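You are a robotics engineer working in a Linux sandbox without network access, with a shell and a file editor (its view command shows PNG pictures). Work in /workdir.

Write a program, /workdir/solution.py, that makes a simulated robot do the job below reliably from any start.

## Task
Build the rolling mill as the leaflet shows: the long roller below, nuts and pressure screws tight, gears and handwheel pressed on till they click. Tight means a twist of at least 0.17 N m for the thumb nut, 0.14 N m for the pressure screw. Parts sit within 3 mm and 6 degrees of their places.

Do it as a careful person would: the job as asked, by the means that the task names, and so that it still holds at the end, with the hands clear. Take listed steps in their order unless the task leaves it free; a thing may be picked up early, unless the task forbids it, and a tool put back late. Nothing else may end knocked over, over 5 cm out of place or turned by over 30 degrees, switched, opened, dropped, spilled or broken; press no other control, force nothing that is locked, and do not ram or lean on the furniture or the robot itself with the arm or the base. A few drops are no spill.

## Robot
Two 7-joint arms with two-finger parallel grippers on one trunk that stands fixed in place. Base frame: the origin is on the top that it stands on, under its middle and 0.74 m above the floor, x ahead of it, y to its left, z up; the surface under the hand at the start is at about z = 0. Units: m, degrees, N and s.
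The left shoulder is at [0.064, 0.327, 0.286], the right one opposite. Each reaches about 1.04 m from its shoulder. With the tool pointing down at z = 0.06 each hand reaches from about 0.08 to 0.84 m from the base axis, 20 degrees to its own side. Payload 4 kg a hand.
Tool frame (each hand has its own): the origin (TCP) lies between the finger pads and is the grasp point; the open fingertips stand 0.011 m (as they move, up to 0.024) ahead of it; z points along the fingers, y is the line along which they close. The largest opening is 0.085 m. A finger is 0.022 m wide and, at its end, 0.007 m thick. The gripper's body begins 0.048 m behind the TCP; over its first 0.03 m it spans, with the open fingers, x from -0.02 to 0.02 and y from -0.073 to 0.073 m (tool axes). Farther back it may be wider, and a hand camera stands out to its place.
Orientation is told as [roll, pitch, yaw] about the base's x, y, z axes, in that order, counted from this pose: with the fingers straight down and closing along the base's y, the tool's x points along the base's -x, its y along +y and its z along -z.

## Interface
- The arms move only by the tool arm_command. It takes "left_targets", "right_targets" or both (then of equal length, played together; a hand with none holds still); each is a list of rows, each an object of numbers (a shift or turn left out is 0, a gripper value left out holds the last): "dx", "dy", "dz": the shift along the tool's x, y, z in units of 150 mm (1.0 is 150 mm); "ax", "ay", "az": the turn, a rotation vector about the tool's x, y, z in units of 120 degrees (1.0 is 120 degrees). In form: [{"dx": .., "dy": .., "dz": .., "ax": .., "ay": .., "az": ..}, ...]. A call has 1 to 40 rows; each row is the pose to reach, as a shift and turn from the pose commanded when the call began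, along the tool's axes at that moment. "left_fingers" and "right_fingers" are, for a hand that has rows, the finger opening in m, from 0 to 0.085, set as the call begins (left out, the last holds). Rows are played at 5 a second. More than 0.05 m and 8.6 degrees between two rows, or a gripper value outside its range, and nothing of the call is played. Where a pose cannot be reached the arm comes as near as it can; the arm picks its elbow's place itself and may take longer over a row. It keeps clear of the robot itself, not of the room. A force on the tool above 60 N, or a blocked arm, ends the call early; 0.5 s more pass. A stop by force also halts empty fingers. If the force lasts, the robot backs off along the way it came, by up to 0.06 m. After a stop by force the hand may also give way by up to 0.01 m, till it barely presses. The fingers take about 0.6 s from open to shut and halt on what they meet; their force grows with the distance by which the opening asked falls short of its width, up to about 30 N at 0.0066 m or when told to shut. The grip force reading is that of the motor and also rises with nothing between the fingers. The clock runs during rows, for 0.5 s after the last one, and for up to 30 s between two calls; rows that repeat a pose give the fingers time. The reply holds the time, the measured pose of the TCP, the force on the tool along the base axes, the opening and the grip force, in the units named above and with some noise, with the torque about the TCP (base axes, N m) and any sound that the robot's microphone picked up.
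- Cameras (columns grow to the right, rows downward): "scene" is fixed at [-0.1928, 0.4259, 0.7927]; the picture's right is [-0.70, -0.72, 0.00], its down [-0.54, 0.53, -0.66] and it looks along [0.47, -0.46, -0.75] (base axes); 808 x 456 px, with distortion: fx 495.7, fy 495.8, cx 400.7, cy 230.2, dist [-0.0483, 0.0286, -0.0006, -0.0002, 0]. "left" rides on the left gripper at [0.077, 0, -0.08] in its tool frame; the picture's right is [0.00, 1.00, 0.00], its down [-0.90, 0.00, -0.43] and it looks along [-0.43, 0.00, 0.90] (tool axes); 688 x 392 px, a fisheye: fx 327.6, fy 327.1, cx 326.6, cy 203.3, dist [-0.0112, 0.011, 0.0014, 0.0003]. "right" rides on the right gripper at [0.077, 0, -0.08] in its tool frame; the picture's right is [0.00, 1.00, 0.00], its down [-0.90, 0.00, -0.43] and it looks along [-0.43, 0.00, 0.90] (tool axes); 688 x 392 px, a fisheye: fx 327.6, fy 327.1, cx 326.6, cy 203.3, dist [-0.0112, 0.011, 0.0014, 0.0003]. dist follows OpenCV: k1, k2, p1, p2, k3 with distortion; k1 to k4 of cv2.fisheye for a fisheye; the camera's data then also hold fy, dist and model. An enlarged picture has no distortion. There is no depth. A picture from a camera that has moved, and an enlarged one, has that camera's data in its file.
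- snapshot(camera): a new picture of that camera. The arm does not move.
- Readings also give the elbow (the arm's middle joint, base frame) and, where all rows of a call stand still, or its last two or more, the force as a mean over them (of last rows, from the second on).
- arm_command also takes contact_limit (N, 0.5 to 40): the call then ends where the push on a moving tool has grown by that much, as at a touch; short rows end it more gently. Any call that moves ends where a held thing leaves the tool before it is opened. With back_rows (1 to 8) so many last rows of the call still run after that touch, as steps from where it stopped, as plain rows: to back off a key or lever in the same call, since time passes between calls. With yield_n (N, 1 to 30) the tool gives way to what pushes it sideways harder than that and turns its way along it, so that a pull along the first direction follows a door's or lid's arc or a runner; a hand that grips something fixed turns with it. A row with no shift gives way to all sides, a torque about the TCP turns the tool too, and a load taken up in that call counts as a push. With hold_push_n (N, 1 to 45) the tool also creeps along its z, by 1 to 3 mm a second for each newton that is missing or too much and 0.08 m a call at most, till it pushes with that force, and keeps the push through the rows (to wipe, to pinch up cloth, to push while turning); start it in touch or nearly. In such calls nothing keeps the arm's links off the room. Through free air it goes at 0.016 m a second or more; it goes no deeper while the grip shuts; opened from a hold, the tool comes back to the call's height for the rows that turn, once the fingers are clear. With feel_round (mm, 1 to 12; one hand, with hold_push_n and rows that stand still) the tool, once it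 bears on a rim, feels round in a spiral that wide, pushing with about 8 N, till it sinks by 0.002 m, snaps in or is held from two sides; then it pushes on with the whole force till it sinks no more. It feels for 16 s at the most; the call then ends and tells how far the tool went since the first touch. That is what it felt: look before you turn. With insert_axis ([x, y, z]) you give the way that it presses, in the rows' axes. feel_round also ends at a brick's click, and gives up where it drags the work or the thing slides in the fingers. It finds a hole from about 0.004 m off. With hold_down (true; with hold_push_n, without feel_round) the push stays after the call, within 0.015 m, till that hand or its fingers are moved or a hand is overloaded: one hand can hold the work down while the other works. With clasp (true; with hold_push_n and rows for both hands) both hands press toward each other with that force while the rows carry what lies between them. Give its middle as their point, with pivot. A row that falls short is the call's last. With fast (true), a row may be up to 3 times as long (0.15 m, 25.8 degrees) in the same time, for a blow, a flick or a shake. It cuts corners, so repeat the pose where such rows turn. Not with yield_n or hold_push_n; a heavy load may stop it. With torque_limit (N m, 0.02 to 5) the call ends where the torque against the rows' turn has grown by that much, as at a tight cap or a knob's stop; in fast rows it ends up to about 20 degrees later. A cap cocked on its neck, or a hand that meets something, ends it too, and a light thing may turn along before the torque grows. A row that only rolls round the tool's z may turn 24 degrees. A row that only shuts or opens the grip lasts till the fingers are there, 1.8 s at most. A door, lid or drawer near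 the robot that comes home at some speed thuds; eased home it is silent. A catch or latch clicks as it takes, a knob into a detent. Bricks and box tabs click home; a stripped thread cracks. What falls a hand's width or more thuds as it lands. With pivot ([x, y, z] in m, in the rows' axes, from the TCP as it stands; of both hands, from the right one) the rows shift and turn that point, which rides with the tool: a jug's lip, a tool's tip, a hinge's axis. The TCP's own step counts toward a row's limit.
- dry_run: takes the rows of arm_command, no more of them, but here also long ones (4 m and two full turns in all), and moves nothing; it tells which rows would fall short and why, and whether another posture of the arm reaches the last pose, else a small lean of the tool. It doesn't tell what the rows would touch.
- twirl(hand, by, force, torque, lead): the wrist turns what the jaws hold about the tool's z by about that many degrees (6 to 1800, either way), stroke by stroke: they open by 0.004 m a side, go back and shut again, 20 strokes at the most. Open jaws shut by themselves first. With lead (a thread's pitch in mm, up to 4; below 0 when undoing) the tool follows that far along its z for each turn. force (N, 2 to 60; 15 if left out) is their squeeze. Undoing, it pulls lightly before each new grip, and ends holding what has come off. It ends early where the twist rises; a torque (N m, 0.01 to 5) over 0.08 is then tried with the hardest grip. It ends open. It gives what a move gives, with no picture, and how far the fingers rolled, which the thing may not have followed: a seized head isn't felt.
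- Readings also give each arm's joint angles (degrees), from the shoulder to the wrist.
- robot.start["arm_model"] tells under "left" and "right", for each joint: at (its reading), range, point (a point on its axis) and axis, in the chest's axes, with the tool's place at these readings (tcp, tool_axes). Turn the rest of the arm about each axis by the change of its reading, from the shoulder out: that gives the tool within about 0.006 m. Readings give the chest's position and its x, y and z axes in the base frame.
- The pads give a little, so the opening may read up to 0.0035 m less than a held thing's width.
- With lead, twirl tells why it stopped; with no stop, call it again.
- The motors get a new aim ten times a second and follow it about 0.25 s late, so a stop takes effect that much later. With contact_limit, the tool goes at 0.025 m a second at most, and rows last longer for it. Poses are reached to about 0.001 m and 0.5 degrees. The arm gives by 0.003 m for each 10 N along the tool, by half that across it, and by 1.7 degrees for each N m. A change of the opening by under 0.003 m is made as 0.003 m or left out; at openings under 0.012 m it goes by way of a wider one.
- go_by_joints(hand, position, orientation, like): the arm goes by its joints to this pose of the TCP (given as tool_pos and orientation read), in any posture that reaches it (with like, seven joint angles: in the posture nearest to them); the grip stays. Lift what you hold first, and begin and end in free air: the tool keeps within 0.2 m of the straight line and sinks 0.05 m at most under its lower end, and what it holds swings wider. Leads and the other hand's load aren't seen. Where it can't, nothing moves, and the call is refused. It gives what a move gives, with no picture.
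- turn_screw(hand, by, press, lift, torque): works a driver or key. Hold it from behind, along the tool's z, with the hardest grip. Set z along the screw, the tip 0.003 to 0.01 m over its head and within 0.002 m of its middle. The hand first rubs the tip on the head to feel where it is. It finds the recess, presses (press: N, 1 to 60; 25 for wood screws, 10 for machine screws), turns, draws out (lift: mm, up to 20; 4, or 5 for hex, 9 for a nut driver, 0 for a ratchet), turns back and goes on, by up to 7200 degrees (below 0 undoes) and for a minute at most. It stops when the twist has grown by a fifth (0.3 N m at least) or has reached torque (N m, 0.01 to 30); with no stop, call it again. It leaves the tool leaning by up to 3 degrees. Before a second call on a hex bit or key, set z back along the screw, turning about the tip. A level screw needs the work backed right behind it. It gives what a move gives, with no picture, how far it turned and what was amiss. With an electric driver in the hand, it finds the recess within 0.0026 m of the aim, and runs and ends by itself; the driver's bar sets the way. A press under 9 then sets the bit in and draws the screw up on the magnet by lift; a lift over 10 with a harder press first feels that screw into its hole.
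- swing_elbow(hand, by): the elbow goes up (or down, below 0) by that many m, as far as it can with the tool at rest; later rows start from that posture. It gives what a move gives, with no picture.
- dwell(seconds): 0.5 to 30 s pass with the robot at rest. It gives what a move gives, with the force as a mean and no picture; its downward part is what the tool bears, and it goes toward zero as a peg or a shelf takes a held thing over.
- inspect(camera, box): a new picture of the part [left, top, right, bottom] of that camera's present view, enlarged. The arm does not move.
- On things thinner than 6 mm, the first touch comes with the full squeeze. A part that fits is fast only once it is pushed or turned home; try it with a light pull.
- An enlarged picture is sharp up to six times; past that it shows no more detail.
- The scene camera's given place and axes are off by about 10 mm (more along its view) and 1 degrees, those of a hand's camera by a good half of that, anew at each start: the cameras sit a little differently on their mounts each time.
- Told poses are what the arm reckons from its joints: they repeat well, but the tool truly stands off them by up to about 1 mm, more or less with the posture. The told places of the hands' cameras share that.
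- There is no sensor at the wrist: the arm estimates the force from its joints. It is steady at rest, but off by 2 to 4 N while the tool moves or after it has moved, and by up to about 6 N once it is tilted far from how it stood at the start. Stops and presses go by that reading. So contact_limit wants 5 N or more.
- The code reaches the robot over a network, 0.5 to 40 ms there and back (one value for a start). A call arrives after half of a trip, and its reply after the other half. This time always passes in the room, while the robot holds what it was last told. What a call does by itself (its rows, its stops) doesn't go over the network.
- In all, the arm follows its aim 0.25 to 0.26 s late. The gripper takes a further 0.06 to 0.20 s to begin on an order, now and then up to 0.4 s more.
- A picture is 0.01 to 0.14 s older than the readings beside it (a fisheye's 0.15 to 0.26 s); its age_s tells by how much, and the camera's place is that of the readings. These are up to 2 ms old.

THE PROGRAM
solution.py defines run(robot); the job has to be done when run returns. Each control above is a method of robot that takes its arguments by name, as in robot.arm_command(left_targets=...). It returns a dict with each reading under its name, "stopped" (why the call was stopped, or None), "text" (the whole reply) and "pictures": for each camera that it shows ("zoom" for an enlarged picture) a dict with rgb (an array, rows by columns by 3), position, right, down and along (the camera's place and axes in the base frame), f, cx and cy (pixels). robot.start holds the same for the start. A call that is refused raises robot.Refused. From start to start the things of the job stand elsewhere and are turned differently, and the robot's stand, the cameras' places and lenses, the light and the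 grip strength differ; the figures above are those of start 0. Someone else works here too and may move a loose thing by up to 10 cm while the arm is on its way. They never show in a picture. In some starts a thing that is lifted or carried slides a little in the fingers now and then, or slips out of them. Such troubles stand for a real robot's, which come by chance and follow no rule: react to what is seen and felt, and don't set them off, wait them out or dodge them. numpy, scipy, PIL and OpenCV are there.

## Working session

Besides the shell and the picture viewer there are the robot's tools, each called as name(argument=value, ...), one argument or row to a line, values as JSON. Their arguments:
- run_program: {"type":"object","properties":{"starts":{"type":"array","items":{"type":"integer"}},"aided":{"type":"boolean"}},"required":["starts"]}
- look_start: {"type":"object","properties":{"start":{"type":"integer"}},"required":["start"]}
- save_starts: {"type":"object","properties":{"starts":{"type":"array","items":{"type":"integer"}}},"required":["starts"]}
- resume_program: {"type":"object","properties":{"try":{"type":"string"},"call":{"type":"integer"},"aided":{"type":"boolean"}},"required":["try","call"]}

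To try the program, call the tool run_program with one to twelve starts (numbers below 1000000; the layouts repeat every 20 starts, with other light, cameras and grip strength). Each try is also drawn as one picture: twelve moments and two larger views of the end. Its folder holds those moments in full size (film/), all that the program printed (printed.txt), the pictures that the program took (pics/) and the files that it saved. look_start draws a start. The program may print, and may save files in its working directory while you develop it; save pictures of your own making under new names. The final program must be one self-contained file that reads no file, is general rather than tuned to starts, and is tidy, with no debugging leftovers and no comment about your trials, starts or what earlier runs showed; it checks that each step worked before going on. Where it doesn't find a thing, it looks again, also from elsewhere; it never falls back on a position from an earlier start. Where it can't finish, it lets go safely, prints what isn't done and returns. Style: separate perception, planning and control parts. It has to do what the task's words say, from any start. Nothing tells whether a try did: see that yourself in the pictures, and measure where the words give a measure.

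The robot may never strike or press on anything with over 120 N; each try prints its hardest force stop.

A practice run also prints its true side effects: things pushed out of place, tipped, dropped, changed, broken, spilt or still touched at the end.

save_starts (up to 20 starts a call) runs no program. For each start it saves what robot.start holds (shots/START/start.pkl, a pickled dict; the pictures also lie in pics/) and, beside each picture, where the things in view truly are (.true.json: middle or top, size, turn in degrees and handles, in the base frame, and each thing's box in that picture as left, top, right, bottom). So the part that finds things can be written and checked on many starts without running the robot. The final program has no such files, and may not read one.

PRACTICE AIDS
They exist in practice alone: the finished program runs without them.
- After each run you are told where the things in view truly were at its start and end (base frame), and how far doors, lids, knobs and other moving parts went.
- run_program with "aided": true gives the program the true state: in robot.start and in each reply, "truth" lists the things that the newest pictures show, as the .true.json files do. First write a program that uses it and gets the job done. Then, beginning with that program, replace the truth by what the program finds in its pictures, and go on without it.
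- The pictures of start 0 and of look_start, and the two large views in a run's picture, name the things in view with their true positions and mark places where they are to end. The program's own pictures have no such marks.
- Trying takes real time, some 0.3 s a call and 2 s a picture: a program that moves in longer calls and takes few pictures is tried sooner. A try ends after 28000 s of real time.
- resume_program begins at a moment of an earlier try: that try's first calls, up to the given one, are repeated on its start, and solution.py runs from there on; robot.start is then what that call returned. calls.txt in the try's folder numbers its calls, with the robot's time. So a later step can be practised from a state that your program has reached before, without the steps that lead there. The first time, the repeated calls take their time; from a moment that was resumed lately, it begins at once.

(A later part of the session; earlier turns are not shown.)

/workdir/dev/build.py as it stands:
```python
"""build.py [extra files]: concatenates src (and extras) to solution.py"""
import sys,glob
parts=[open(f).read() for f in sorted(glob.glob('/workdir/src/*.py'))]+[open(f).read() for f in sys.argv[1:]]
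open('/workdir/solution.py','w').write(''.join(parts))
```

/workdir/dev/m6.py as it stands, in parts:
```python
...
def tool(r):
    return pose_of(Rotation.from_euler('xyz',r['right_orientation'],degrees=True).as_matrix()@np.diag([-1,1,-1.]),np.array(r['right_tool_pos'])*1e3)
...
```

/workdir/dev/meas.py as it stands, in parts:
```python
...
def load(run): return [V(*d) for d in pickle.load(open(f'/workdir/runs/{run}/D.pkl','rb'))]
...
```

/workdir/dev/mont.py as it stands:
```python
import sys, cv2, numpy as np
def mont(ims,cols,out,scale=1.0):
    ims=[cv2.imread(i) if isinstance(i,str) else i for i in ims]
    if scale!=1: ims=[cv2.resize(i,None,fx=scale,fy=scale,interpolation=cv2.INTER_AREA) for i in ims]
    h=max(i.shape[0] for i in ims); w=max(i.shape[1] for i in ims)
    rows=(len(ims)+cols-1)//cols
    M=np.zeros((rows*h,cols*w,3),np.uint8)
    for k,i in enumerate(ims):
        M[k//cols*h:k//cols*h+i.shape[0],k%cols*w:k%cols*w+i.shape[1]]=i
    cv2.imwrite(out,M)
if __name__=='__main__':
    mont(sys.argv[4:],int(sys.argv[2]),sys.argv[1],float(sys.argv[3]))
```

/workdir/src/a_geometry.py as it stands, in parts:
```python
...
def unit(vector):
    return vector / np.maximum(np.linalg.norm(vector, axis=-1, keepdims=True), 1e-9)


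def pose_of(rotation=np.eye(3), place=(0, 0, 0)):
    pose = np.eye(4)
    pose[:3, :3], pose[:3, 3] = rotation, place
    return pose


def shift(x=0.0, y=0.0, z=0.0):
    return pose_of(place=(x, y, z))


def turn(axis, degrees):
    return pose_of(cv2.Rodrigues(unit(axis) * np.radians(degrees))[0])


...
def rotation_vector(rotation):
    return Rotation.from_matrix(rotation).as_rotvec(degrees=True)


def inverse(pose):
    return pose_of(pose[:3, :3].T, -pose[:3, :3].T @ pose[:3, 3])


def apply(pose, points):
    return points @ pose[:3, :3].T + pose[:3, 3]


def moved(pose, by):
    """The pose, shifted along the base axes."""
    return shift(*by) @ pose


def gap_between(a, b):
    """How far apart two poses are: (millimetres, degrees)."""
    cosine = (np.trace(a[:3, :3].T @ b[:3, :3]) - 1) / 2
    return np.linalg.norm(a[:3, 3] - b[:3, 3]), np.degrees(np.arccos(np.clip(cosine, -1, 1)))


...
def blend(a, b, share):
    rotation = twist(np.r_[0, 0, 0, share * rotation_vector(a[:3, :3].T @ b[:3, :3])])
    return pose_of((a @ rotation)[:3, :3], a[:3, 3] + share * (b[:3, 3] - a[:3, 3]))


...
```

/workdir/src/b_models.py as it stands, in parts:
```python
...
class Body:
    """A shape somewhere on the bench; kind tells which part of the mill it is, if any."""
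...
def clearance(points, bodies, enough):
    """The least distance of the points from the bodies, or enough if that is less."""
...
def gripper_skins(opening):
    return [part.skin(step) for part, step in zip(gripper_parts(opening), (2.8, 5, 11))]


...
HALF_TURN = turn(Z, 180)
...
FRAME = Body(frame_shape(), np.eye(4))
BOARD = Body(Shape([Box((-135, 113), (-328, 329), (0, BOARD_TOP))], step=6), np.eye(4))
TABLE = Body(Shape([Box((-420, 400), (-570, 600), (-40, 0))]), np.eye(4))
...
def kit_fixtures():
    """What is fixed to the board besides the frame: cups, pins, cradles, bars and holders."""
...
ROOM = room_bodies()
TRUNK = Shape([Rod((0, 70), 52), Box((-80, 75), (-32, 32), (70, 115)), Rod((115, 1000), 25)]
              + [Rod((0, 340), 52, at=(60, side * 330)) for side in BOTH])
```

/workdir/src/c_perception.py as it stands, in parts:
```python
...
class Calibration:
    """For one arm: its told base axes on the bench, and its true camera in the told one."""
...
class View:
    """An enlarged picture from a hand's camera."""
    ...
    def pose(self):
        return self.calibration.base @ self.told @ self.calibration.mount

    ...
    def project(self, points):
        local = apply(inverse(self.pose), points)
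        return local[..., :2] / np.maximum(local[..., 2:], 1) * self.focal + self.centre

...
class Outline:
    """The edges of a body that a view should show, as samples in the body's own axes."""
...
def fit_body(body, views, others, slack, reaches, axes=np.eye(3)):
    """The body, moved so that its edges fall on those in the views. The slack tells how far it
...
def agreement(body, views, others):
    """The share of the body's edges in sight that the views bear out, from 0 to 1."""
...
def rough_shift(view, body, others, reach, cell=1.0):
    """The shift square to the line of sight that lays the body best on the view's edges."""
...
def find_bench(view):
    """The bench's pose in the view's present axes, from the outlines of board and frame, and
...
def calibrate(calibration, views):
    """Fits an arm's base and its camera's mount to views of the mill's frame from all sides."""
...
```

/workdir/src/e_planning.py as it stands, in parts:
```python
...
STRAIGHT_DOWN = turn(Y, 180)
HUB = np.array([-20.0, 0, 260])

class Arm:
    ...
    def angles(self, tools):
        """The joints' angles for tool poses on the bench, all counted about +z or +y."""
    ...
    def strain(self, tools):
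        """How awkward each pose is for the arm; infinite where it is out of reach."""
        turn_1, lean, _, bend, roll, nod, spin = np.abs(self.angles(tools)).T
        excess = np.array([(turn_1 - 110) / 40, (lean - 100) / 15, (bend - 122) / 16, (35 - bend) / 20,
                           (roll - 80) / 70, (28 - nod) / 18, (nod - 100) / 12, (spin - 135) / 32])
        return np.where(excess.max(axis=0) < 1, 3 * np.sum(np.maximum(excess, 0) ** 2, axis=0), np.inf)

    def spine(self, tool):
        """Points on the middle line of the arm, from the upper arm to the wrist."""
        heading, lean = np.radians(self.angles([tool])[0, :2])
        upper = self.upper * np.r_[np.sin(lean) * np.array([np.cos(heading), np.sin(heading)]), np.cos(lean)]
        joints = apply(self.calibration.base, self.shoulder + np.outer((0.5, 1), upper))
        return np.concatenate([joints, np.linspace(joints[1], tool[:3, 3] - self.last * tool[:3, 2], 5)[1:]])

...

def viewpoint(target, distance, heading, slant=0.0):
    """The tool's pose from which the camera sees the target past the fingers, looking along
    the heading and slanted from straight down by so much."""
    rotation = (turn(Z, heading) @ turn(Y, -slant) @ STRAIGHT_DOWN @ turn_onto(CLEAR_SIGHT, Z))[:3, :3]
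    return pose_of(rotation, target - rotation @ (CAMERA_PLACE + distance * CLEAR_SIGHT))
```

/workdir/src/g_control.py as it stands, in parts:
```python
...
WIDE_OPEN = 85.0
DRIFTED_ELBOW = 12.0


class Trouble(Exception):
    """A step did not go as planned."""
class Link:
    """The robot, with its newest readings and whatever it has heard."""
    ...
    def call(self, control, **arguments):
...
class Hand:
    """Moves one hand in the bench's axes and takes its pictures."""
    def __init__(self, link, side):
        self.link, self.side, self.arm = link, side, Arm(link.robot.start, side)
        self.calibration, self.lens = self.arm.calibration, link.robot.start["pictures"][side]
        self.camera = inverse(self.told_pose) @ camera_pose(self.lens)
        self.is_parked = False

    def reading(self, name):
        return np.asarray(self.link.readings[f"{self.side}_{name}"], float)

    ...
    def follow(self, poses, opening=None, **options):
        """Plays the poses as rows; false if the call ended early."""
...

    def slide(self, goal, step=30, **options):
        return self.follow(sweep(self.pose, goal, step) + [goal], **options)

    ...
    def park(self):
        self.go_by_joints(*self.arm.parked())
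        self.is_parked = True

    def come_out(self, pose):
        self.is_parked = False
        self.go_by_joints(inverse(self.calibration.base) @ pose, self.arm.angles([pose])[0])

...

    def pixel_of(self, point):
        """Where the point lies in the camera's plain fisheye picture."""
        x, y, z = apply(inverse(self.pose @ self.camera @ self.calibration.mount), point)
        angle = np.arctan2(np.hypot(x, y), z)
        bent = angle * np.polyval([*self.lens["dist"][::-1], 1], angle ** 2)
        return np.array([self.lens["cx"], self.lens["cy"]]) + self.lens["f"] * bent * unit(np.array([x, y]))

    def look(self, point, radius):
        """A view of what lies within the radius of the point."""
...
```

run_program(
  starts=[0],
)

```text
start 0: the program ran to its end; ended at 83 s after 28 calls; force stops 0; side effects: none; picture: runs/010_start0/film.png
truly, at the start (base frame, m): short bearing block middle [0.128, 0.174, 0.007], turned -6.0 degrees; tall bearing block middle [0.231, 0.079, 0.027], turned 124.0 degrees; short bearing block middle [0.23, 0.222, 0.019], turned -90.0 degrees; short bearing block middle [0.312, 0.274, 0.019], turned 59.0 degrees; tall bearing block middle [0.353, 0.054, 0.027], turned -171.0 degrees; short bearing block middle [0.292, 0.222, 0.019], turned -90.0 degrees; long roller middle [0.38, 0.158, 0.027], turned 180.0 degrees; short roller middle [0.4, -0.254, 0.027], turned 180.0 degrees; top bridge middle [0.323, -0.248, 0.027], turned -90.0 degrees; brass gear middle [0.245, -0.224, 0.027], turned 180.0 degrees; black gear middle [0.245, -0.279, 0.027], turned 180.0 degrees; handwheel middle [0.245, -0.34, 0.05], turned 180.0 degrees; thumb nut middle [0.165, -0.1, 0.008], turned -178.0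 degrees; pressure screw middle [0.121, -0.241, 0.011], turned -139.0 degrees; thumb nut middle [0.242, 0.147, 0.02], turned -123.0 degrees; pressure screw middle [0.198, 0.021, 0.021], turned -154.0 degrees
truly, at the end (base frame, m): short bearing block middle [0.128, 0.174, 0.007], turned -6.0 degrees; tall bearing block middle [0.231, 0.079, 0.027], turned 124.0 degrees; short bearing block middle [0.23, 0.222, 0.019], turned -90.0 degrees; short bearing block middle [0.312, 0.274, 0.019], turned 59.0 degrees; tall bearing block middle [0.353, 0.054, 0.027], turned -171.0 degrees; short bearing block middle [0.292, 0.222, 0.019], turned -90.0 degrees; long roller middle [0.38, 0.158, 0.027], turned 180.0 degrees; short roller middle [0.4, -0.254, 0.027], turned 180.0 degrees; top bridge middle [0.323, -0.248, 0.027], turned -90.0 degrees; brass gear middle [0.245, -0.224, 0.027], turned 180.0 degrees; black gear middle [0.245, -0.279, 0.027], turned 180.0 degrees; handwheel middle [0.245, -0.34, 0.05], turned 180.0 degrees; thumb nut middle [0.165, -0.1, 0.008], turned -178.0 degrees; pressure screw middle [0.121, -0.241, 0.011], turned -139.0 degrees; thumb nut middle [0.242, 0.147, 0.02], turned -123.0 degrees; pressure screw middle [0.198, 0.021, 0.021], turned -154.0 degrees
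out 11.8 [ 52.4  18.7  -2.  100.9   0.9  60.4 125.2] [145.9 227.1 684.2] [0.2 0.1]
hold 16.3 [ 52.4  18.7  -2.  100.9   0.9  60.3 125.2] [145.9 227.2 685. ] [0.2 0.2]
jiggle 20.9 [ 52.   18.4  -2.4 100.6   1.   60.9 125.2] [145.9 229.1 684.9] [3.4 0.2]
down up 23.5 [ 50.3  18.9  -4.2 100.5   1.3  60.8 125. ] [150.9 229.1 683.9] [0.9 0.3]
spin 28.5 [ 72.6  19.4  25.1 101.5  -9.1  61.2  -4.5] [108.1 195.9 682. ] [0.4 0.2]
hold 31.0 [ 72.6  19.4  25.  101.5  -9.1  61.2  -4.5] [108.1 195.9 682. ] [0.5 0.1]
swing 31.8 [ 72.6  19.4  25.  101.5  -9.1  61.2  -4.5] [108.1 195.9 682. ] [0.5 0.1]
time_s: 31.8
left_tool_pos: [0.3003, -0.0001, 0.2196]
left_orientation: [-0.1, -0.1, 140.0]
left_ft_force: [0.1, -0.5, -0.7]
left_torque: [0.18, 0.09,
swing 32.7 [ 72.6  19.4  25.  101.5  -9.1  61.2  -4.5] [108.1 195.9 682. ] [0.5 0.1]
joints 34.6 [ 54.4  18.7   0.6 100.7   0.   60.7 -13.8] [142.9 222.9 684. ] [0.4 0.2]
roll 37.0 [105.1  51.9  98.6 102.7 -51.2  88.8 -99.4] [-14.9   3.  540.9] [0.7 0.3]
joints 42.0 [  54.4   18.6    0.8  100.9   -0.3   60.5 -153.7] [143.  224.1 684. ] [0.2 0.2]
joints spin 56.7 [ 50.6  18.7  -4.2 101.    1.5  60.2 124.4] [149.1 230.2 685.1] [0.2 0.4]
joints 200 59.2 [ 64.3  41.1  -2.6  62.5   1.8  76.4 113.4] [184.9  83.1 603. ] [0.6 0.1]
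joints 20 60.0 [ 64.1  41.8  -2.9  64.9   2.   73.2 113.2] [187.1  79.9 599.9] [0.7 0.1]
hold 60.8 [ 64.1  41.8  -2.9  64.9   2.   73.2 113.2] [187.1  79.9 599.9] [0.8 0.1]
hold 61.5 [ 64.1  41.8  -2.9  64.9   2.   73.2 113.2] [187.1  79.9 599.9] [0.8 0.1]
settle 62.5 [ 64.   41.9  -2.9  64.8   2.   73.3 113.3] [188.   80.  598.9] [0.8 0.1]
settle 63.4 [ 64.1  41.8  -2.9  65.    2.   73.2 113.2] [186.9  80.1 600. ] [0.6 0.1]
settle 64.3 [ 64.2  42.2  -2.8  64.3   2.1  73.8 113.1] [188.   77.9 597.9] [0.9 0.3]
joints 70.9 [ 53.8  18.5   0.  101.    0.   60.2  -3.6] [143.  225.1 685. ] [0.6 0.3]
rows y 73.9 [ 68.9  59.3  -0.6  25.6   0.6  95.2 -19.3] [196.1  -5.9 500.1] [1.4 0.2]
rows x 76.5 [ 77.8  22.1  -4.   95.6   1.8  62.4 -32.5] [ 99.  177.  675.7] [0.7 0.2]
rows xy 80.6 [ 23.8  11.1  22.6 112.5  -5.3  57.6  51.3] [138.9 302.  698.2] [2.4 0.3]
settle 81.5 [ 24.3  10.4  22.6 113.   -4.5  57.3  50.4] [134.  302.9 699.1] [0.6 0.2]
settle 82.5 [ 23.9  10.7  22.6 112.7  -4.9  57.6  51. ] [136.  303.1 698.9] [0.2 0.1]
settle 83.4 [ 23.9  10.6  22.6 112.7  -4.9  57.6  51. ] [136.  303.1 698.9] [0.2 0.1]
```

```bash
cd /workdir; head -14 runs/010_start0/printed.txt
```

```text
out 11.8 [ 52.4  18.7  -2.  100.9   0.9  60.4 125.2] [145.9 227.1 684.2] [0.2 0.1]
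hold 16.3 [ 52.4  18.7  -2.  100.9   0.9  60.3 125.2] [145.9 227.2 685. ] [0.2 0.2]
jiggle 20.9 [ 52.   18.4  -2.4 100.6   1.   60.9 125.2] [145.9 229.1 684.9] [3.4 0.2]
down up 23.5 [ 50.3  18.9  -4.2 100.5   1.3  60.8 125. ] [150.9 229.1 683.9] [0.9 0.3]
spin 28.5 [ 72.6  19.4  25.1 101.5  -9.1  61.2  -4.5] [108.1 195.9 682. ] [0.4 0.2]
hold 31.0 [ 72.6  19.4  25.  101.5  -9.1  61.2  -4.5] [108.1 195.9 682. ] [0.5 0.1]
swing 31.8 [ 72.6  19.4  25.  101.5  -9.1  61.2  -4.5] [108.1 195.9 682. ] [0.5 0.1]
time_s: 31.8
left_tool_pos: [0.3003, -0.0001, 0.2196]
left_orientation: [-0.1, -0.1, 140.0]
left_ft_force: [0.1, -0.5, -0.7]
left_torque: [0.18, 0.09,
swing 32.7 [ 72.6  19.4  25.  101.5  -9.1  61.2  -4.5] [108.1 195.9 682. ] [0.5 0.1]
joints 34.6 [ 54.4  18.7   0.6 100.7   0.   60.7 -13.8] [142.9 222.9 684. ] [0.4 0.2]
```

```bash
cd /workdir; cat > dev/x2.py <<'E'


def run(robot):
    np.set_printoptions(precision=1, suppress=True, linewidth=200)
    link = Link(robot); L, R = Hand(link, 'left'), Hand(link, 'right')
    def P(x, y, z, yaw): return shift(x, y, z) @ turn(Z, yaw) @ STRAIGHT_DOWN
    R.park()
    g = P(325, -50, 200, 90); L.come_out(g); cmd = [g]
    def rel(ways, hold=1, **k):
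        rows = []
        for w in list(ways) + [ways[-1]] * hold:
            d = cmd[0][:3, :3].T @ np.array(w, float) / 150; rows.append(dict(dx=d[0], dy=d[1], dz=d[2]))
        link.call('arm_command', left_targets=rows, **k); cmd[0] = moved(cmd[0], ways[-1])
        return L.pose[:3, 3] - cmd[0][:3, 3]
    print(rel([(0, 0, -20), (0, 0, -40)]))
    for ax in (X, Y, Z):
        E = np.array([rel([ax * s]) for s in [0.3] * 5 + [-0.3] * 7 + [1, 1, -1, -1, 3, -3]])
        print(E.T)
    print('descents')
    for step in (1, 3, 10):
        rel([(0, 0, 30)])
        print(step, [rel([(0, 0, -k * step) for k in range(1, 1 + max(1, 10 // step))]) for _ in range(3)], L.reading('ft_force'))
    rel([(0, 0, 30)])
    print('limit', [rel([(0, 0, -10)], contact_limit=6) for _ in range(3)], L.reading('ft_force'))
    for k in range(3): link.call('dwell', seconds=1.5); print(L.pose[:3, 3] - cmd[0][:3, 3])
E
python dev/build.py dev/x2.py
```

```text
(no output)
```

run_program(
  starts=[0],
)

```text
start 0: the program ran to its end; ended at 93 s after 76 calls; force stops 0; side effects: none; picture: runs/011_start0/film.png
truly, at the start (base frame, m): short bearing block middle [0.128, 0.174, 0.007], turned -6.0 degrees; tall bearing block middle [0.231, 0.079, 0.027], turned 124.0 degrees; short bearing block middle [0.23, 0.222, 0.019], turned -90.0 degrees; short bearing block middle [0.312, 0.274, 0.019], turned 59.0 degrees; tall bearing block middle [0.353, 0.054, 0.027], turned -171.0 degrees; short bearing block middle [0.292, 0.222, 0.019], turned -90.0 degrees; long roller middle [0.38, 0.158, 0.027], turned 180.0 degrees; short roller middle [0.4, -0.254, 0.027], turned 180.0 degrees; top bridge middle [0.323, -0.248, 0.027], turned -90.0 degrees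; brass gear middle [0.245, -0.224, 0.027], turned 180.0 degrees; black gear middle [0.245, -0.279, 0.027], turned 180.0 degrees; handwheel middle [0.245, -0.34, 0.05], turned 180.0 degrees; thumb nut middle [0.165, -0.1, 0.008], turned -178.0 degrees; pressure screw middle [0.121, -0.241, 0.011], turned -139.0 degrees; thumb nut middle [0.242, 0.147, 0.02], turned -123.0 degrees; pressure screw middle [0.198, 0.021, 0.021], turned -154.0 degrees
truly, at the end (base frame, m): short bearing block middle [0.128, 0.174, 0.007], turned -6.0 degrees; tall bearing block middle [0.231, 0.079, 0.027], turned 124.0 degrees; short bearing block middle [0.23, 0.222, 0.019], turned -90.0 degrees; short bearing block middle [0.312, 0.274, 0.019], turned 59.0 degrees; tall bearing block middle [0.353, 0.054, 0.027], turned -171.0 degrees; short bearing block middle [0.292, 0.222, 0.019], turned -90.0 degrees; long roller middle [0.38, 0.158, 0.027], turned 180.0 degrees; short roller middle [0.4, -0.254, 0.027], turned 180.0 degrees; top bridge middle [0.323, -0.248, 0.027], turned -90.0 degrees; brass gear middle [0.245, -0.224, 0.027], turned 180.0 degrees; black gear middle [0.245, -0.279, 0.027], turned 180.0 degrees; handwheel middle [0.245, -0.34, 0.05], turned 180.0 degrees; thumb nut middle [0.165, -0.1, 0.008], turned -178.0 degrees; pressure screw middle [0.121, -0.241, 0.011], turned -139.0 degrees; thumb nut middle [0.242, 0.147, 0.02], turned -123.0 degrees; pressure screw middle [0.198, 0.021, 0.021], turned -154.0 degrees
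[-0.1  0.2  0.2]
[[-0.3 -0.6  0.4  0.1 -0.2  0.1  0.4  0.7 -0.4  0.   0.3  0.6 -0.4  0.  -0.6  0.5 -0.2 -0.2]
 [ 0.1  0.1  0.1  0.1  0.1  0.1  0.1  0.1  0.   0.   0.   0.   0.   0.2 -0.1 -0.1  0.1  0. ]
 [ 0.2  0.2  0.3  0.3  0.3  0.3  0.3  0.3  0.1  0.1  0.1  0.1  0.1  0.1  0.   0.1  0.1  0.1]]
[[-0.1 -0.1  0.   0.   0.   0.   0.   0.  -0.2 -0.2 -0.2 -0.2 -0.2 -0.1 -0.1  0.  -0.3 -0.6]
 [-0.3 -0.6  0.5  0.1 -0.2  0.1  0.4  0.7 -0.3  0.   0.3  0.6 -0.4  0.2 -0.5  0.6 -0.  -0.1]
 [ 0.1  0.1  0.   0.   0.   0.   0.   0.   0.   0.   0.   0.   0.  -0.1  0.   0.  -0.4  0.2]]
[[-0.5 -0.5 -0.3 -0.3 -0.3 -0.3 -0.3 -0.3 -0.3 -0.3 -0.3 -0.4 -0.4 -0.2 -0.3 -0.1 -0.2  0. ]
 [ 0.1  0.1 -0.1 -0.  -0.  -0.  -0.  -0.  -0.  -0.  -0.   0.2 -0.  -0.1 -0.  -0.   0.1 -0.1]
 [-0.2 -0.5  0.1 -0.3 -0.6 -0.3 -0.   0.3 -0.3  0.1  0.4 -0.3 -0.1 -0.2 -0.4 -0.6  0.  -0.3]]
descents
1 [array([-0.1,  0.2,  0. ]), array([ 0. , -0.1, -0.5]), array([ 0.1, -0.2,  0.2])] [ 0.4  0.4 -0.9]
3 [array([ 0.2, -0.3, -0.1]), array([-0.4, -0. , -0.1]), array([-0.3, -0.2,  0. ])] [-0.1 -0.9 -0.8]
10 [array([0.4, 0.2, 0.3]), array([-0.1,  0.4,  0.3]), array([ 0.3, -0.2, -0.1])] [ 1.3 -0.2 -0.9]
limit [array([0.1, 0.3, 0.2]), array([ 0.3,  0.1, -0.1]), array([ 0.3,  0.2, -0.3])] [-0.5  0.5  0.1]
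[ 0.3  0.2 -0.2]
[ 0.3  0.1 -0.2]
[ 0.3  0.1 -0.2]
```

```bash
cd /workdir; python - <<'E'
import re
p='src/e_planning.py'; s=open(p).read()
a=s.index('    def spine(self, tool):'); b=s.index('def viewpoint(')
s=s[:a]+'''    def links(self, angles):
        """The tool's pose at these angles, and points on the arm's middle line."""
        upper = self.calibration.base @ shift(*self.shoulder) @ turn(Z, angles[0]) @ turn(Y, angles[1])
        elbow = upper @ shift(z=self.upper) @ turn(Z, angles[2]) @ turn(Y, angles[3])
        wrist = elbow @ shift(z=self.fore) @ turn(Z, angles[4]) @ turn(Y, angles[5]) @ turn(Z, angles[6])
        spine = np.vstack([apply(upper, self.upper / 2 * Z), np.linspace(elbow[:3, 3], wrist[:3, 3], 5)])
        return wrist @ shift(z=self.last) @ HALF_TURN, spine

    def parked(self):
        """A pose high up and out of the other arm's way."""
        return self.links(PARKED_ANGLES)[0]

    def between(self, start, end):
        """The poses that the tool passes as the joints turn evenly from one pose to the other."""
        first, last = self.angles([start, end])
        count = int(max(gap_between(start, end)[0] / 12, np.abs(last - first).max() / 7)) + 2
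        return [self.links(angles)[0] for angles in np.linspace(first, last, count)[1:]]

    def surroundings(self):
        return [Body(TRUNK, self.calibration.base), TABLE] + ROOM


def hand_clearance(arm, tool, opening, bodies, enough):
    """How near the gripper comes to the bodies, or the arm to its surroundings."""
    trunk, *around = arm.surroundings()
    least = enough
    for skin, margin in zip(gripper_skins(round(opening)), (0, 1, 4)):
        points = apply(tool, skin)
        least = clearance(points, bodies + around, least + margin) - margin
        least = clearance(points, [trunk], least + 12) - 12
        if least < 0:
            return least
    return clearance(arm.links(arm.angles([tool])[0])[1], [trunk] + around, least + 55) - 55


def route_options(arm, start, goal):
    """Lists of stops from the start to the goal, the lowest and most direct ones first."""
    def raised(tool, height):
        return moved(tool, max(0, height - tool[2, 3]) * Z)

    heights = [height for height in (80, 110, 145, 180, 220, 260, 320, 400) if height > min(start[2, 3], goal[2, 3])]
    for by_hub, height in [(False, h) for h in [0] + heights] + [(True, h) for h in (220, 300, 380)]:
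        up, over = raised(start, height), raised(goal, height)
        halfway = arm.links(arm.angles([up, over]).mean(axis=0))[0][:3, :3]
        middle = pose_of(halfway, HUB + height * Z if by_hub else (up[:3, 3] + over[:3, 3]) / 2)
        for stops in ([up, over, goal], [up, middle, over, goal])[by_hub:]:
            yield [b for a, b in zip([start] + stops, stops) if max(gap_between(a, b)) > 0.01]


def find_route(arm, start, goal, opening, bodies, load=None):
    """Stops that take the tool to the goal as low as there is room, or None. The load is a
    body in the tool's axes."""
    def room(tool, enough):
        least = hand_clearance(arm, tool, opening, bodies, enough)
        if load is None or least < 0:
            return least
        return clearance(apply(tool @ load.pose, load.shape.skin(4)), bodies + arm.surroundings(), least)

    def has_room(tool):
        wanted = min(ROUTE_MARGIN, *(there - 1.5 + 0.15 * gap_between(tool, end)[0] for end, there in ends))
        return room(tool, max(wanted, 1)) >= wanted

    def is_clear(a, b):
        tools = arm.between(a, b)
        strays = max(np.linalg.norm(np.cross(t[:3, 3] - a[:3, 3], unit(b[:3, 3] - a[:3, 3]))) for t in tools)
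        sinks = min(a[2, 3], b[2, 3]) - min(tool[2, 3] for tool in tools)
        return strays < 170 and sinks < 40 and all(map(has_room, tools[3::4] + tools[1::4] + tools[::2]))

    ends = [(end, room(end, ROUTE_MARGIN + 1.5)) for end in (start, goal)]
    for stops in route_options(arm, start, goal):
        if np.isfinite(arm.strain([goal] + stops)).all() and all(map(is_clear, [start] + stops, stops)):
            return stops
    return None


'''+s[b:]
s=s.replace('HUB = np.array([-20.0, 0, 260])','HUB = np.array([-20.0, 0, 0])\nPARKED_ANGLES = np.array([0, 0, 0, 85, 0, 30, 0])\nROUTE_MARGIN = 14.0')
open(p,'w').write(s)
p='src/g_control.py'; s=open(p).read()
a=s.index('    def slide(self'); b=s.index('    def pixel_of(')
s=s[:a]+'''    def slide(self, goal, step=25, **options):
        """Goes straight to the goal, by rows no longer than step."""
        start = self.pose
        distance, angle = gap_between(start, goal)
        count = int(max(distance / step, angle / 5)) + 1
        return self.follow([blend(start, goal, (k + 1) / count) for k in range(count)] + [goal], **options)

    def set_opening(self, opening):
        self.follow([self.pose] * 4, opening)

    def go_by_joints(self, goal):
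        told = inverse(self.calibration.base) @ goal
        orientation = Rotation.from_matrix(told[:3, :3] @ STRAIGHT_DOWN[:3, :3]).as_euler("xyz", degrees=True)
        reply = self.link.call("go_by_joints", hand=self.side, position=(told[:3, 3] / 1000).tolist(),
                               orientation=orientation.tolist(),
                               like=(self.arm.angles([goal])[0] * self.arm.signs).tolist())
        if reply["stopped"]:
            raise Trouble(f"the {self.side} arm was stopped: {reply['stopped']}")

    def travel(self, goal, bodies, load=None):
        route = find_route(self.arm, self.pose, goal, self.opening, bodies, load)
        if route is None:
            raise Trouble(f"the {self.side} arm has no free way")
        for stop in route:
            self.go_by_joints(stop)

    @property
    def is_parked(self):
        return gap_between(self.pose, self.arm.parked())[0] < 30

'''+s[b:]
s=s.replace("        self.is_parked = False\n","").replace("DRIFTED_ELBOW = 12.0\n","")
open(p,'w').write(s)
E
cat > dev/x1.py <<'E'


def run(robot):
    import pickle, time
    np.set_printoptions(precision=2, suppress=True, linewidth=170)
    link = Link(robot); L, R = Hand(link, 'left'), Hand(link, 'right'); D = []; log = open('log.txt', 'w')
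    def say(*a): print(*a, file=log, flush=True)
    def shot(h, name, p, r):
        h.follow([h.pose])
        v = h.look(np.array(p, float), r)
        D.append((name, h.side, dict(rgb=cv2.imencode('.png', v.rgb)[1], f=v.focal, c=v.centre, told=v.told, tool=v.told_tool, opening=v.opening))); return v
    def go(h, goal, bodies):
        t = time.time()
        try: h.travel(goal, bodies)
        except Trouble as e: say('TROUBLE', e, goal[:3, 3]); return False
        say(h.side, 'err', np.round(gap_between(h.pose, goal), 2), 'q', h.reading('joint angles'), 'dq', np.abs(h.reading('joint angles') - h.arm.angles([goal])[0] * h.arm.signs).max().round(), link.readings['time_s'], round(time.time() - t, 1))
        return True
    say('start', L.pose[:3, 3], L.reading('joint angles'), R.pose[:3, 3], R.reading('joint angles'))
    for h in (R, L): h.go_by_joints(h.arm.parked())
    L.go_by_joints(viewpoint(np.array([300., 0, 0]), 500, 0))
    v = shot(L, 'bench', (300, 0, 0), 520); pose, score = find_bench(v); say('bench', pose[:3, 3], rotation_vector(pose[:3, :3]), score)
    L.calibration.base = inverse(pose); R.calibration.base = inverse(pose)
    bodies = [FRAME, BOARD] + kit_fixtures(); tiles = [(x, y) for y in (315, 105, -105, -315) for x in (10, -170)]
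    for h, headings in ((L, (0, 90, 180, 270)), (R, (0, -90, -180, -270))):
        views = []
        for heading, distance, slant in zip(np.repeat(headings, 2), (250, 300, 240, 330, 250, 300, 240, 330), (5, 35, 35, 0, 0, 25, 35, 0)):
            goal = viewpoint(np.array([0, 0, 55.]), distance, heading, slant)
            if np.isfinite(h.arm.strain([goal])[0]) and hand_clearance(h.arm, goal, 85, bodies, 50) > 15 and go(h, goal, bodies):
                views.append(shot(h, 'cal', (0, 0, 55), 105))
            else: say('skip', heading, slant)
        s = calibrate(h.calibration, views); c = h.calibration
        say('cal', h.side, round(s, 2), len(views), inverse(c.base)[:3, 3], rotation_vector(c.base[:3, :3]), c.mount[:3, 3], rotation_vector(c.mount[:3, :3]))
        for x, y in list(tiles):
            if h is L and y == -315 and x == 10: continue
            p = np.array([x, y, 0.])
            for goal in [viewpoint(p, 330, heading, slant) for slant in (0, 12, -12) for heading in (180, 0)]:
                if h.arm.strain([goal])[0] < 3 and hand_clearance(h.arm, goal, 85, bodies, 50) > 15 and go(h, goal, bodies):
                    shot(h, 'tile', p, 150); tiles.remove((x, y)); break
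        go(h, h.arm.parked(), bodies)
    say('left over', tiles)
    pickle.dump((D, {h.side: (h.calibration.base, h.calibration.mount) for h in (L, R)}), open('D.pkl', 'wb'))
E
python dev/build.py dev/x1.py
```

```text
(no output)
```

run_program(
  starts=[0,2],
)

```text
start 0: the program ran to its end; ended at 190 s after 76 calls; force stops 0; side effects: none; picture: runs/012_start0/film.png
truly, at the start (base frame, m): short bearing block middle [0.128, 0.174, 0.007], turned -6.0 degrees; tall bearing block middle [0.231, 0.079, 0.027], turned 124.0 degrees; short bearing block middle [0.23, 0.222, 0.019], turned -90.0 degrees; short bearing block middle [0.312, 0.274, 0.019], turned 59.0 degrees; tall bearing block middle [0.353, 0.054, 0.027], turned -171.0 degrees; short bearing block middle [0.292, 0.222, 0.019], turned -90.0 degrees; long roller middle [0.38, 0.158, 0.027], turned 180.0 degrees; short roller middle [0.4, -0.254, 0.027], turned 180.0 degrees; top bridge middle [0.323, -0.248, 0.027], turned -90.0 degrees; brass gear middle [0.245, -0.224, 0.027], turned 180.0 degrees; black gear middle [0.245, -0.279, 0.027], turned 180.0 degrees; handwheel middle [0.245, -0.34, 0.05], turned 180.0 degrees; thumb nut middle [0.165, -0.1, 0.008], turned -178.0 degrees; pressure screw middle [0.121, -0.241, 0.011], turned -139.0 degrees; thumb nut middle [0.242, 0.147, 0.02], turned -123.0 degrees; pressure screw middle [0.198, 0.021, 0.021], turned -154.0 degrees
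truly, at the end (base frame, m): short bearing block middle [0.128, 0.174, 0.007], turned -6.0 degrees; tall bearing block middle [0.231, 0.079, 0.027], turned 124.0 degrees; short bearing block middle [0.23, 0.222, 0.019], turned -90.0 degrees; short bearing block middle [0.312, 0.274, 0.019], turned 59.0 degrees; tall bearing block middle [0.353, 0.054, 0.027], turned -171.0 degrees; short bearing block middle [0.292, 0.222, 0.019], turned -90.0 degrees; long roller middle [0.38, 0.158, 0.027], turned 180.0 degrees; short roller middle [0.4, -0.254, 0.027], turned 180.0 degrees; top bridge middle [0.323, -0.248, 0.027], turned -90.0 degrees; brass gear middle [0.245, -0.224, 0.027], turned 180.0 degrees; black gear middle [0.245, -0.279, 0.027], turned 180.0 degrees; handwheel middle [0.245, -0.34, 0.05], turned 180.0 degrees; thumb nut middle [0.165, -0.1, 0.008], turned -178.0 degrees; pressure screw middle [0.121, -0.241, 0.011], turned -139.0 degrees; thumb nut middle [0.242, 0.147, 0.02], turned -123.0 degrees; pressure screw middle [0.198, 0.021, 0.021], turned -154.0 degrees

start 2: the program ran to its end; ended at 183 s after 78 calls; force stops 0; side effects: none; picture: runs/012_start2/film.png
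truly, at the start (base frame, m): short bearing block middle [0.191, 0.089, 0.019], turned 38.0 degrees; tall bearing block middle [0.217, -0.047, 0.027], turned -83.0 degrees; short bearing block middle [0.23, 0.222, 0.019], turned -90.0 degrees; short bearing block middle [0.177, 0.26, 0.013], turned -151.0 degrees; tall bearing block middle [0.295, 0.099, 0.027], turned -78.0 degrees; short bearing block middle [0.292, 0.222, 0.019], turned -90.0 degrees; long roller middle [0.38, 0.158, 0.027], turned 180.0 degrees; short roller middle [0.4, -0.254, 0.027], turned 180.0 degrees; top bridge middle [0.323, -0.248, 0.027], turned -90.0 degrees; brass gear middle [0.245, -0.224, 0.027], turned 180.0 degrees; black gear middle [0.245, -0.279, 0.027], turned 180.0 degrees; handwheel middle [0.245, -0.34, 0.05], turned 180.0 degrees; thumb nut middle [0.182, 0.0, 0.012], turned -29.0 degrees; pressure screw middle [0.115, -0.196, 0.011], turned 171.0 degrees; thumb nut middle [0.177, -0.17, 0.009], turned 16.0 degrees; pressure screw middle [0.151, -0.117, 0.011], turned -136.0 degrees
truly, at the end (base frame, m): short bearing block middle [0.191, 0.089, 0.019], turned 38.0 degrees; tall bearing block middle [0.217, -0.047, 0.027], turned -83.0 degrees; short bearing block middle [0.23, 0.222, 0.019], turned -90.0 degrees; short bearing block middle [0.177, 0.26, 0.013], turned -151.0 degrees; tall bearing block middle [0.295, 0.099, 0.027], turned -78.0 degrees; short bearing block middle [0.292, 0.222, 0.019], turned -90.0 degrees; long roller middle [0.38, 0.158, 0.027], turned 180.0 degrees; short roller middle [0.4, -0.254, 0.027], turned 180.0 degrees; top bridge middle [0.323, -0.248, 0.027], turned -90.0 degrees; brass gear middle [0.245, -0.224, 0.027], turned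 180.0 degrees; black gear middle [0.245, -0.279, 0.027], turned 180.0 degrees; handwheel middle [0.245, -0.34, 0.05], turned 180.0 degrees; thumb nut middle [0.182, 0.0, 0.012], turned -29.0 degrees; pressure screw middle [0.115, -0.196, 0.011], turned 171.0 degrees; thumb nut middle [0.177, -0.17, 0.009], turned 16.0 degrees; pressure screw middle [0.151, -0.117, 0.011], turned -136.0 degrees
```

```bash
cd /workdir; cat runs/012_start0/log.txt | cut -c1-150; grep -v err runs/013_start2/log.txt; python dev/mont.py /tmp/a.png 7 0.33 $(ls runs/013_start2/pics/*zoom.png)
```

```text
start [385.5 251.1 375.2] [124.4 -29.2  75.6  92.6  28.4  94.6 131.7] [450.7 -93.  297.9] [ 11.   24.1 -30.5  81.1  11.9  78.2 138. ]
bench [327.12 -49.39   0.  ] [0. 0. 0.] 0.607463980067165
left err [1.02 0.14] q [ 45.6  33.1  -2.2  79.4  -4.9  73.2 134.1] dq 2.0 25.8 0.8
left err [0.46 0.27] q [ 76.7  15.5  -1.3 102.9  25.3  59.5  89.6] dq 1.0 29.6 0.9
left err [0.7  0.28] q [62.8 44.5 -0.6 62.8 10.1 92.6 25.2] dq 1.0 34.4 1.1
left err [0.72 0.35] q [ 42.9   9.8  -0.1 100.8 -11.   60.7  51.4] dq 1.0 37.6 0.7
left err [0.26 0.2 ] q [ 71.   19.7   2.  103.4  14.4  53.3 -77.4] dq 2.0 45.7 2.0
left err [0.54 0.16] q [ 44.7  31.9  -2.1  72.3  -7.6  84.1 -45.1] dq 2.0 48.9 0.7
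left err [0.33 0.11] q [  41.4   14.8    1.3  114.8  -27.5   39.  -110.3] dq 1.0 53.8 1.2
left err [0.58 0.18] q [  62.6   37.9    0.9   57.1    5.8   96.5 -151.6] dq 1.0 58.2 1.2
cal left 0.74 8 [324.8  -47.57   1.31] [-0.14 -0.08 -0.27] [-4.46 -0.68  2.88] [ 0.09  0.64 -0.11]
left err [0.3  0.29] q [ 23.7 -15.5   0.5 134.7   7.   49.3 -27.7] dq 0.0 66.8 2.5
left err [0.55 0.34] q [ 18.9  -5.2   2.6 127.4  -3.5  70.3 164.7] dq 3.0 78.0 3.2
left err [0.43 0.25] q [ 57.4   6.5  -4.5 115.6  15.1  53.  -70.4] dq 4.0 91.4 3.8
left err [0.57 0.19] q [ 47.8  11.5  -3.8 109.4 -10.1  67.7 132.6] dq 4.0 103.2 3.0
left err [0.49 0.18] q [ 72.8  30.6   0.1  80.2  13.5  66.3 -78. ] dq 0.0 115.4 2.9
left err [0.62 0.28] q [ 63.3  34.1  -3.3  74.2 -10.2  77.5 116.1] dq 3.0 126.7 2.8
left err [0.31 0.33] q [ 9.2 -0.3  9.6 85.4 -1.  29.7  1.3] dq 10.0 134.2 2.2
right err [0.4  0.23] q [ 36.1  24.7  -3.4  93.6  -3.7  68.  142.3] dq 3.0 142.2 2.4
right err [0.58 0.01] q [ 65.5   3.5  -8.5 118.1  26.7  55.2  91.2] dq 8.0 146.3 1.1
right err [0.47 0.2 ] q [57.5 33.1 -1.3 84.6 12.3 81.5 27.5] dq 1.0 151.1 1.2
right err [0.59 0.22] q [ 30.6   2.2   0.9 109.5 -12.8  62.3  65.9] dq 1.0 154.5 0.9
right err [0.45 0.14] q [ 59.2   9.   -4.4 118.6  16.8  47.8 -74.5] dq 4.0 163.1 2.1
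right err [0.51 0.26] q [ 37.   23.2  -0.5  86.6  -7.1  79.9 -35.5] dq 0.0 166.5 0.7
right err [0.46 0.28] q [ 25.8   8.6   0.5 123.4 -30.6  42.4 -93.1] dq 1.0 171.0 1.2
right err [0.57 0.1 ] q [  58.3   25.5    2.7   78.3    6.1   87.  -146.7] dq 3.0 175.2 1.1
cal right 0.58 8 [324.71 -47.48   0.07] [-0.18 -0.41  1.52] [-0.89 -2.79  8.57] [-0.11 -1.03  0.98]
right err [0.41 0.31] q [-10.8 -17.7   1.5 136.5  -3.   49.1  12.6] dq 2.0 185.6 2.4
right err [0.61 0.2 ] q [-5.9  0.1 -5.8 85.   0.1 29.8 -0.1] dq 6.0 189.5 1.1
left over [(-170, -315)]grep: runs/013_start2/log.txt: No such file or directory
ls: cannot access 'runs/013_start2/pics/*zoom.png': No such file or directory
Traceback (most recent call last):
  File "/workdir/dev/mont.py", line 12, in <module>
    mont(sys.argv[4:],int(sys.argv[2]),sys.argv[1],float(sys.argv[3]))
    ~~~~^^^^^^^^^^^^^^^^^^^^^^^^^^^^^^^^^^^^^^^^^^^^^^^^^^^^^^^^^^^^^^
  File "/workdir/dev/mont.py", line 5, in mont
    h=max(i.shape[0] for i in ims); w=max(i.shape[1] for i in ims)
ValueError: max() iterable argument is empty
```

```bash
cd /workdir; cat > dev/off.py <<'E'
import sys,glob,pickle,time,json
sys.path.insert(0,'/workdir/dev')
exec(''.join(open(f).read() for f in sorted(glob.glob('/workdir/src/*.py'))))
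from mont import mont
np.set_printoptions(precision=2,suppress=True,linewidth=170)
def mkview(d,cal):
    t=d['told']; pic=dict(rgb=cv2.imdecode(d['rgb'],1),f=d['f'],cx=d['c'][0],cy=d['c'][1],right=t[:3,0],down=t[:3,1],along=t[:3,2],position=t[:3,3]/1000)
    return View(pic,cal,d['tool'],d['opening'])
def load(run):
    D,C=pickle.load(open(glob.glob(f'/workdir/runs/{run}*/D.pkl')[0],'rb')); C={k:Calibration(*v) for k,v in C.items()}; out=[]
    for name,side,d in D:
        v=mkview(d,C[side]); v.name,v.side=name,side; out.append(v)
    return out,C
def draw(v,bodies,others=(),col=(0,255,255),im=None,r=16):
    im=v.rgb[:,:,::-1].copy() if im is None else im
    for b in bodies:
        o=Outline(v,b,[x for x in others if x is not b])
        for u in v.project(apply(b.pose,o.points)): cv2.circle(im,tuple(int(a) for a in u*16),r,col,-1,cv2.LINE_AA,4)
    return im
def show(p): return f"{p[:3,3]} {rotation_vector(p[:3,:3])}"
E
cat > dev/t1.py <<'E'
from off import *
for run in ('012_start0','012_start2'):
  V,C=load(run)
  for side in C:
    vs=[v for v in V if v.name=='cal' and v.side==side]
    print(side,show(inverse(C[side].base)),show(C[side].mount))
    for v in vs:
        b=fit_body(FRAME,[v],[],[3,3,3,.1,.1,.3],(3,2,1,.7)); print('   %.2f %.2f'%(agreement(FRAME,[v],[]),agreement(b,[v],[])),show(b.pose),rough_shift(v,FRAME,[],8))
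    if run=='012_start0' and side=='right': mont([draw(v,[FRAME]) for v in vs],4,'/tmp/a.png',.6)
E
cd dev; python t1.py
```

```text
left [324.8  -47.57   1.31] [0.14 0.08 0.27] [-4.46 -0.68  2.88] [ 0.09  0.64 -0.11]
   0.77 0.79 [ 0.09  0.06 -0.26] [ 0.07  0.07 -0.01] [0. 0. 0.]
   0.74 0.84 [ 0.36 -0.21  0.36] [-0.09 -0.12  0.06] [0. 0. 0.]
   0.76 0.77 [-0.08 -0.13  0.36] [-0.02 -0.01  0.02] [0. 0. 0.]
   0.70 0.79 [-0.56  0.11 -0.39] [ 0.01 -0.06  0.  ] [0. 0. 0.]
   0.72 0.73 [ 0.25  0.   -0.24] [-0.02 -0.05 -0.04] [0. 0. 0.]
   0.81 0.82 [-0.06 -0.11 -0.22] [-0.05  0.11  0.02] [0. 0. 0.]
   0.69 0.70 [-0.03  0.19  0.21] [-0.08 -0.04  0.06] [0. 0. 0.]
   0.73 0.76 [-0.05  0.24 -0.13] [0.05 0.07 0.01] [0. 0. 0.]
right [324.71 -47.48   0.07] [ 0.18  0.41 -1.52] [-0.89 -2.79  8.57] [-0.11 -1.03  0.98]
   0.43 0.78 [ 0.04  1.46 -0.55] [-0.15  0.    0.21] [-0.02  2.    0.02]
   0.59 0.85 [-0.85 -0.15 -1.55] [ 0.04 -0.06 -0.1 ] [-1.66 -0.01 -1.11]
   0.57 0.65 [ 0.71 -0.21 -0.51] [-0.06 -0.23 -0.02] [0. 0. 0.]
   0.49 0.78 [0.1  1.44 0.34] [-0.01  0.09  0.13] [-0.01  1.   -0.  ]
   0.43 0.69 [-0.11 -1.34 -0.66] [ 0.12 -0.    0.02] [ 0.01 -2.   -0.  ]
   0.81 0.82 [-0.24  0.12 -0.34] [ 0.07  0.08 -0.04] [0. 0. 0.]
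   0.65 0.72 [0.07 0.42 0.82] [ 0.06 -0.02 -0.07] [0. 0. 0.]
   0.59 0.76 [-0.67 -0.15 -0.72] [-0.01 -0.13  0.17] [-1.   -0.01  0.  ]
left [325.4  -48.17   0.55] [ 0.04 -0.09 -0.18] [-4.07  1.6   9.55] [-0.37 -0.31  0.13]
   0.75 0.76 [-0.01  0.11 -0.14] [-0.05  0.03  0.05] [0. 0. 0.]
   0.79 0.84 [ 0.33 -0.16 -0.54] [-0.   -0.09  0.01] [0. 0. 0.]
   0.71 0.72 [-0.11  0.19 -0.02] [ 0.02  0.03 -0.03] [0. 0. 0.]
   0.74 0.76 [-0.01  0.01 -0.28] [-0.03  0.15  0.03] [0. 0. 0.]
   0.68 0.75 [ 0.05 -0.41 -0.04] [-0.03  0.   -0.  ] [0. 0. 0.]
   0.75 0.77 [-0.01  0.06 -0.33] [-0.    0.18 -0.06] [0. 0. 0.]
   0.68 0.70 [-0.07  0.24  0.19] [-0.08 -0.07  0.05] [-0.    0.82 -0.57]
   0.68 0.74 [ 0.23 -0.02  0.28] [ 0.03  0.18 -0.01] [0. 0. 0.]
right [325.07 -48.05   0.41] [ 0.01  0.   -0.08] [-2.31 -4.39  2.02] [0.03 0.21 0.6 ]
   0.77 0.77 [ 0.09  0.05 -0.42] [-0.    0.02  0.01] [0. 0. 0.]
   0.82 0.84 [ 0.13 -0.09 -0.3 ] [ 0.01 -0.07  0.03] [0. 0. 0.]
   0.68 0.70 [-0.02  0.17  0.42] [-0.06 -0.07  0.01] [0. 0. 0.]
   0.75 0.78 [ 0.08 -0.01 -0.06] [-0.02  0.12  0.02] [0. 0. 0.]
   0.77 0.77 [-0.02  0.07 -0.05] [-0.    0.01  0.01] [0. 0. 0.]
   0.75 0.78 [ 0.12  0.02 -0.24] [-0.01  0.18 -0.03] [0. 0. 0.]
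   0.73 0.73 [-0.07  0.38 -0.32] [ 0.07  0.02 -0.04] [0. 0. 0.]
   0.76 0.76 [ 0.   -0.03  0.2 ] [0.05 0.15 0.03] [0. 0. 0.]
```

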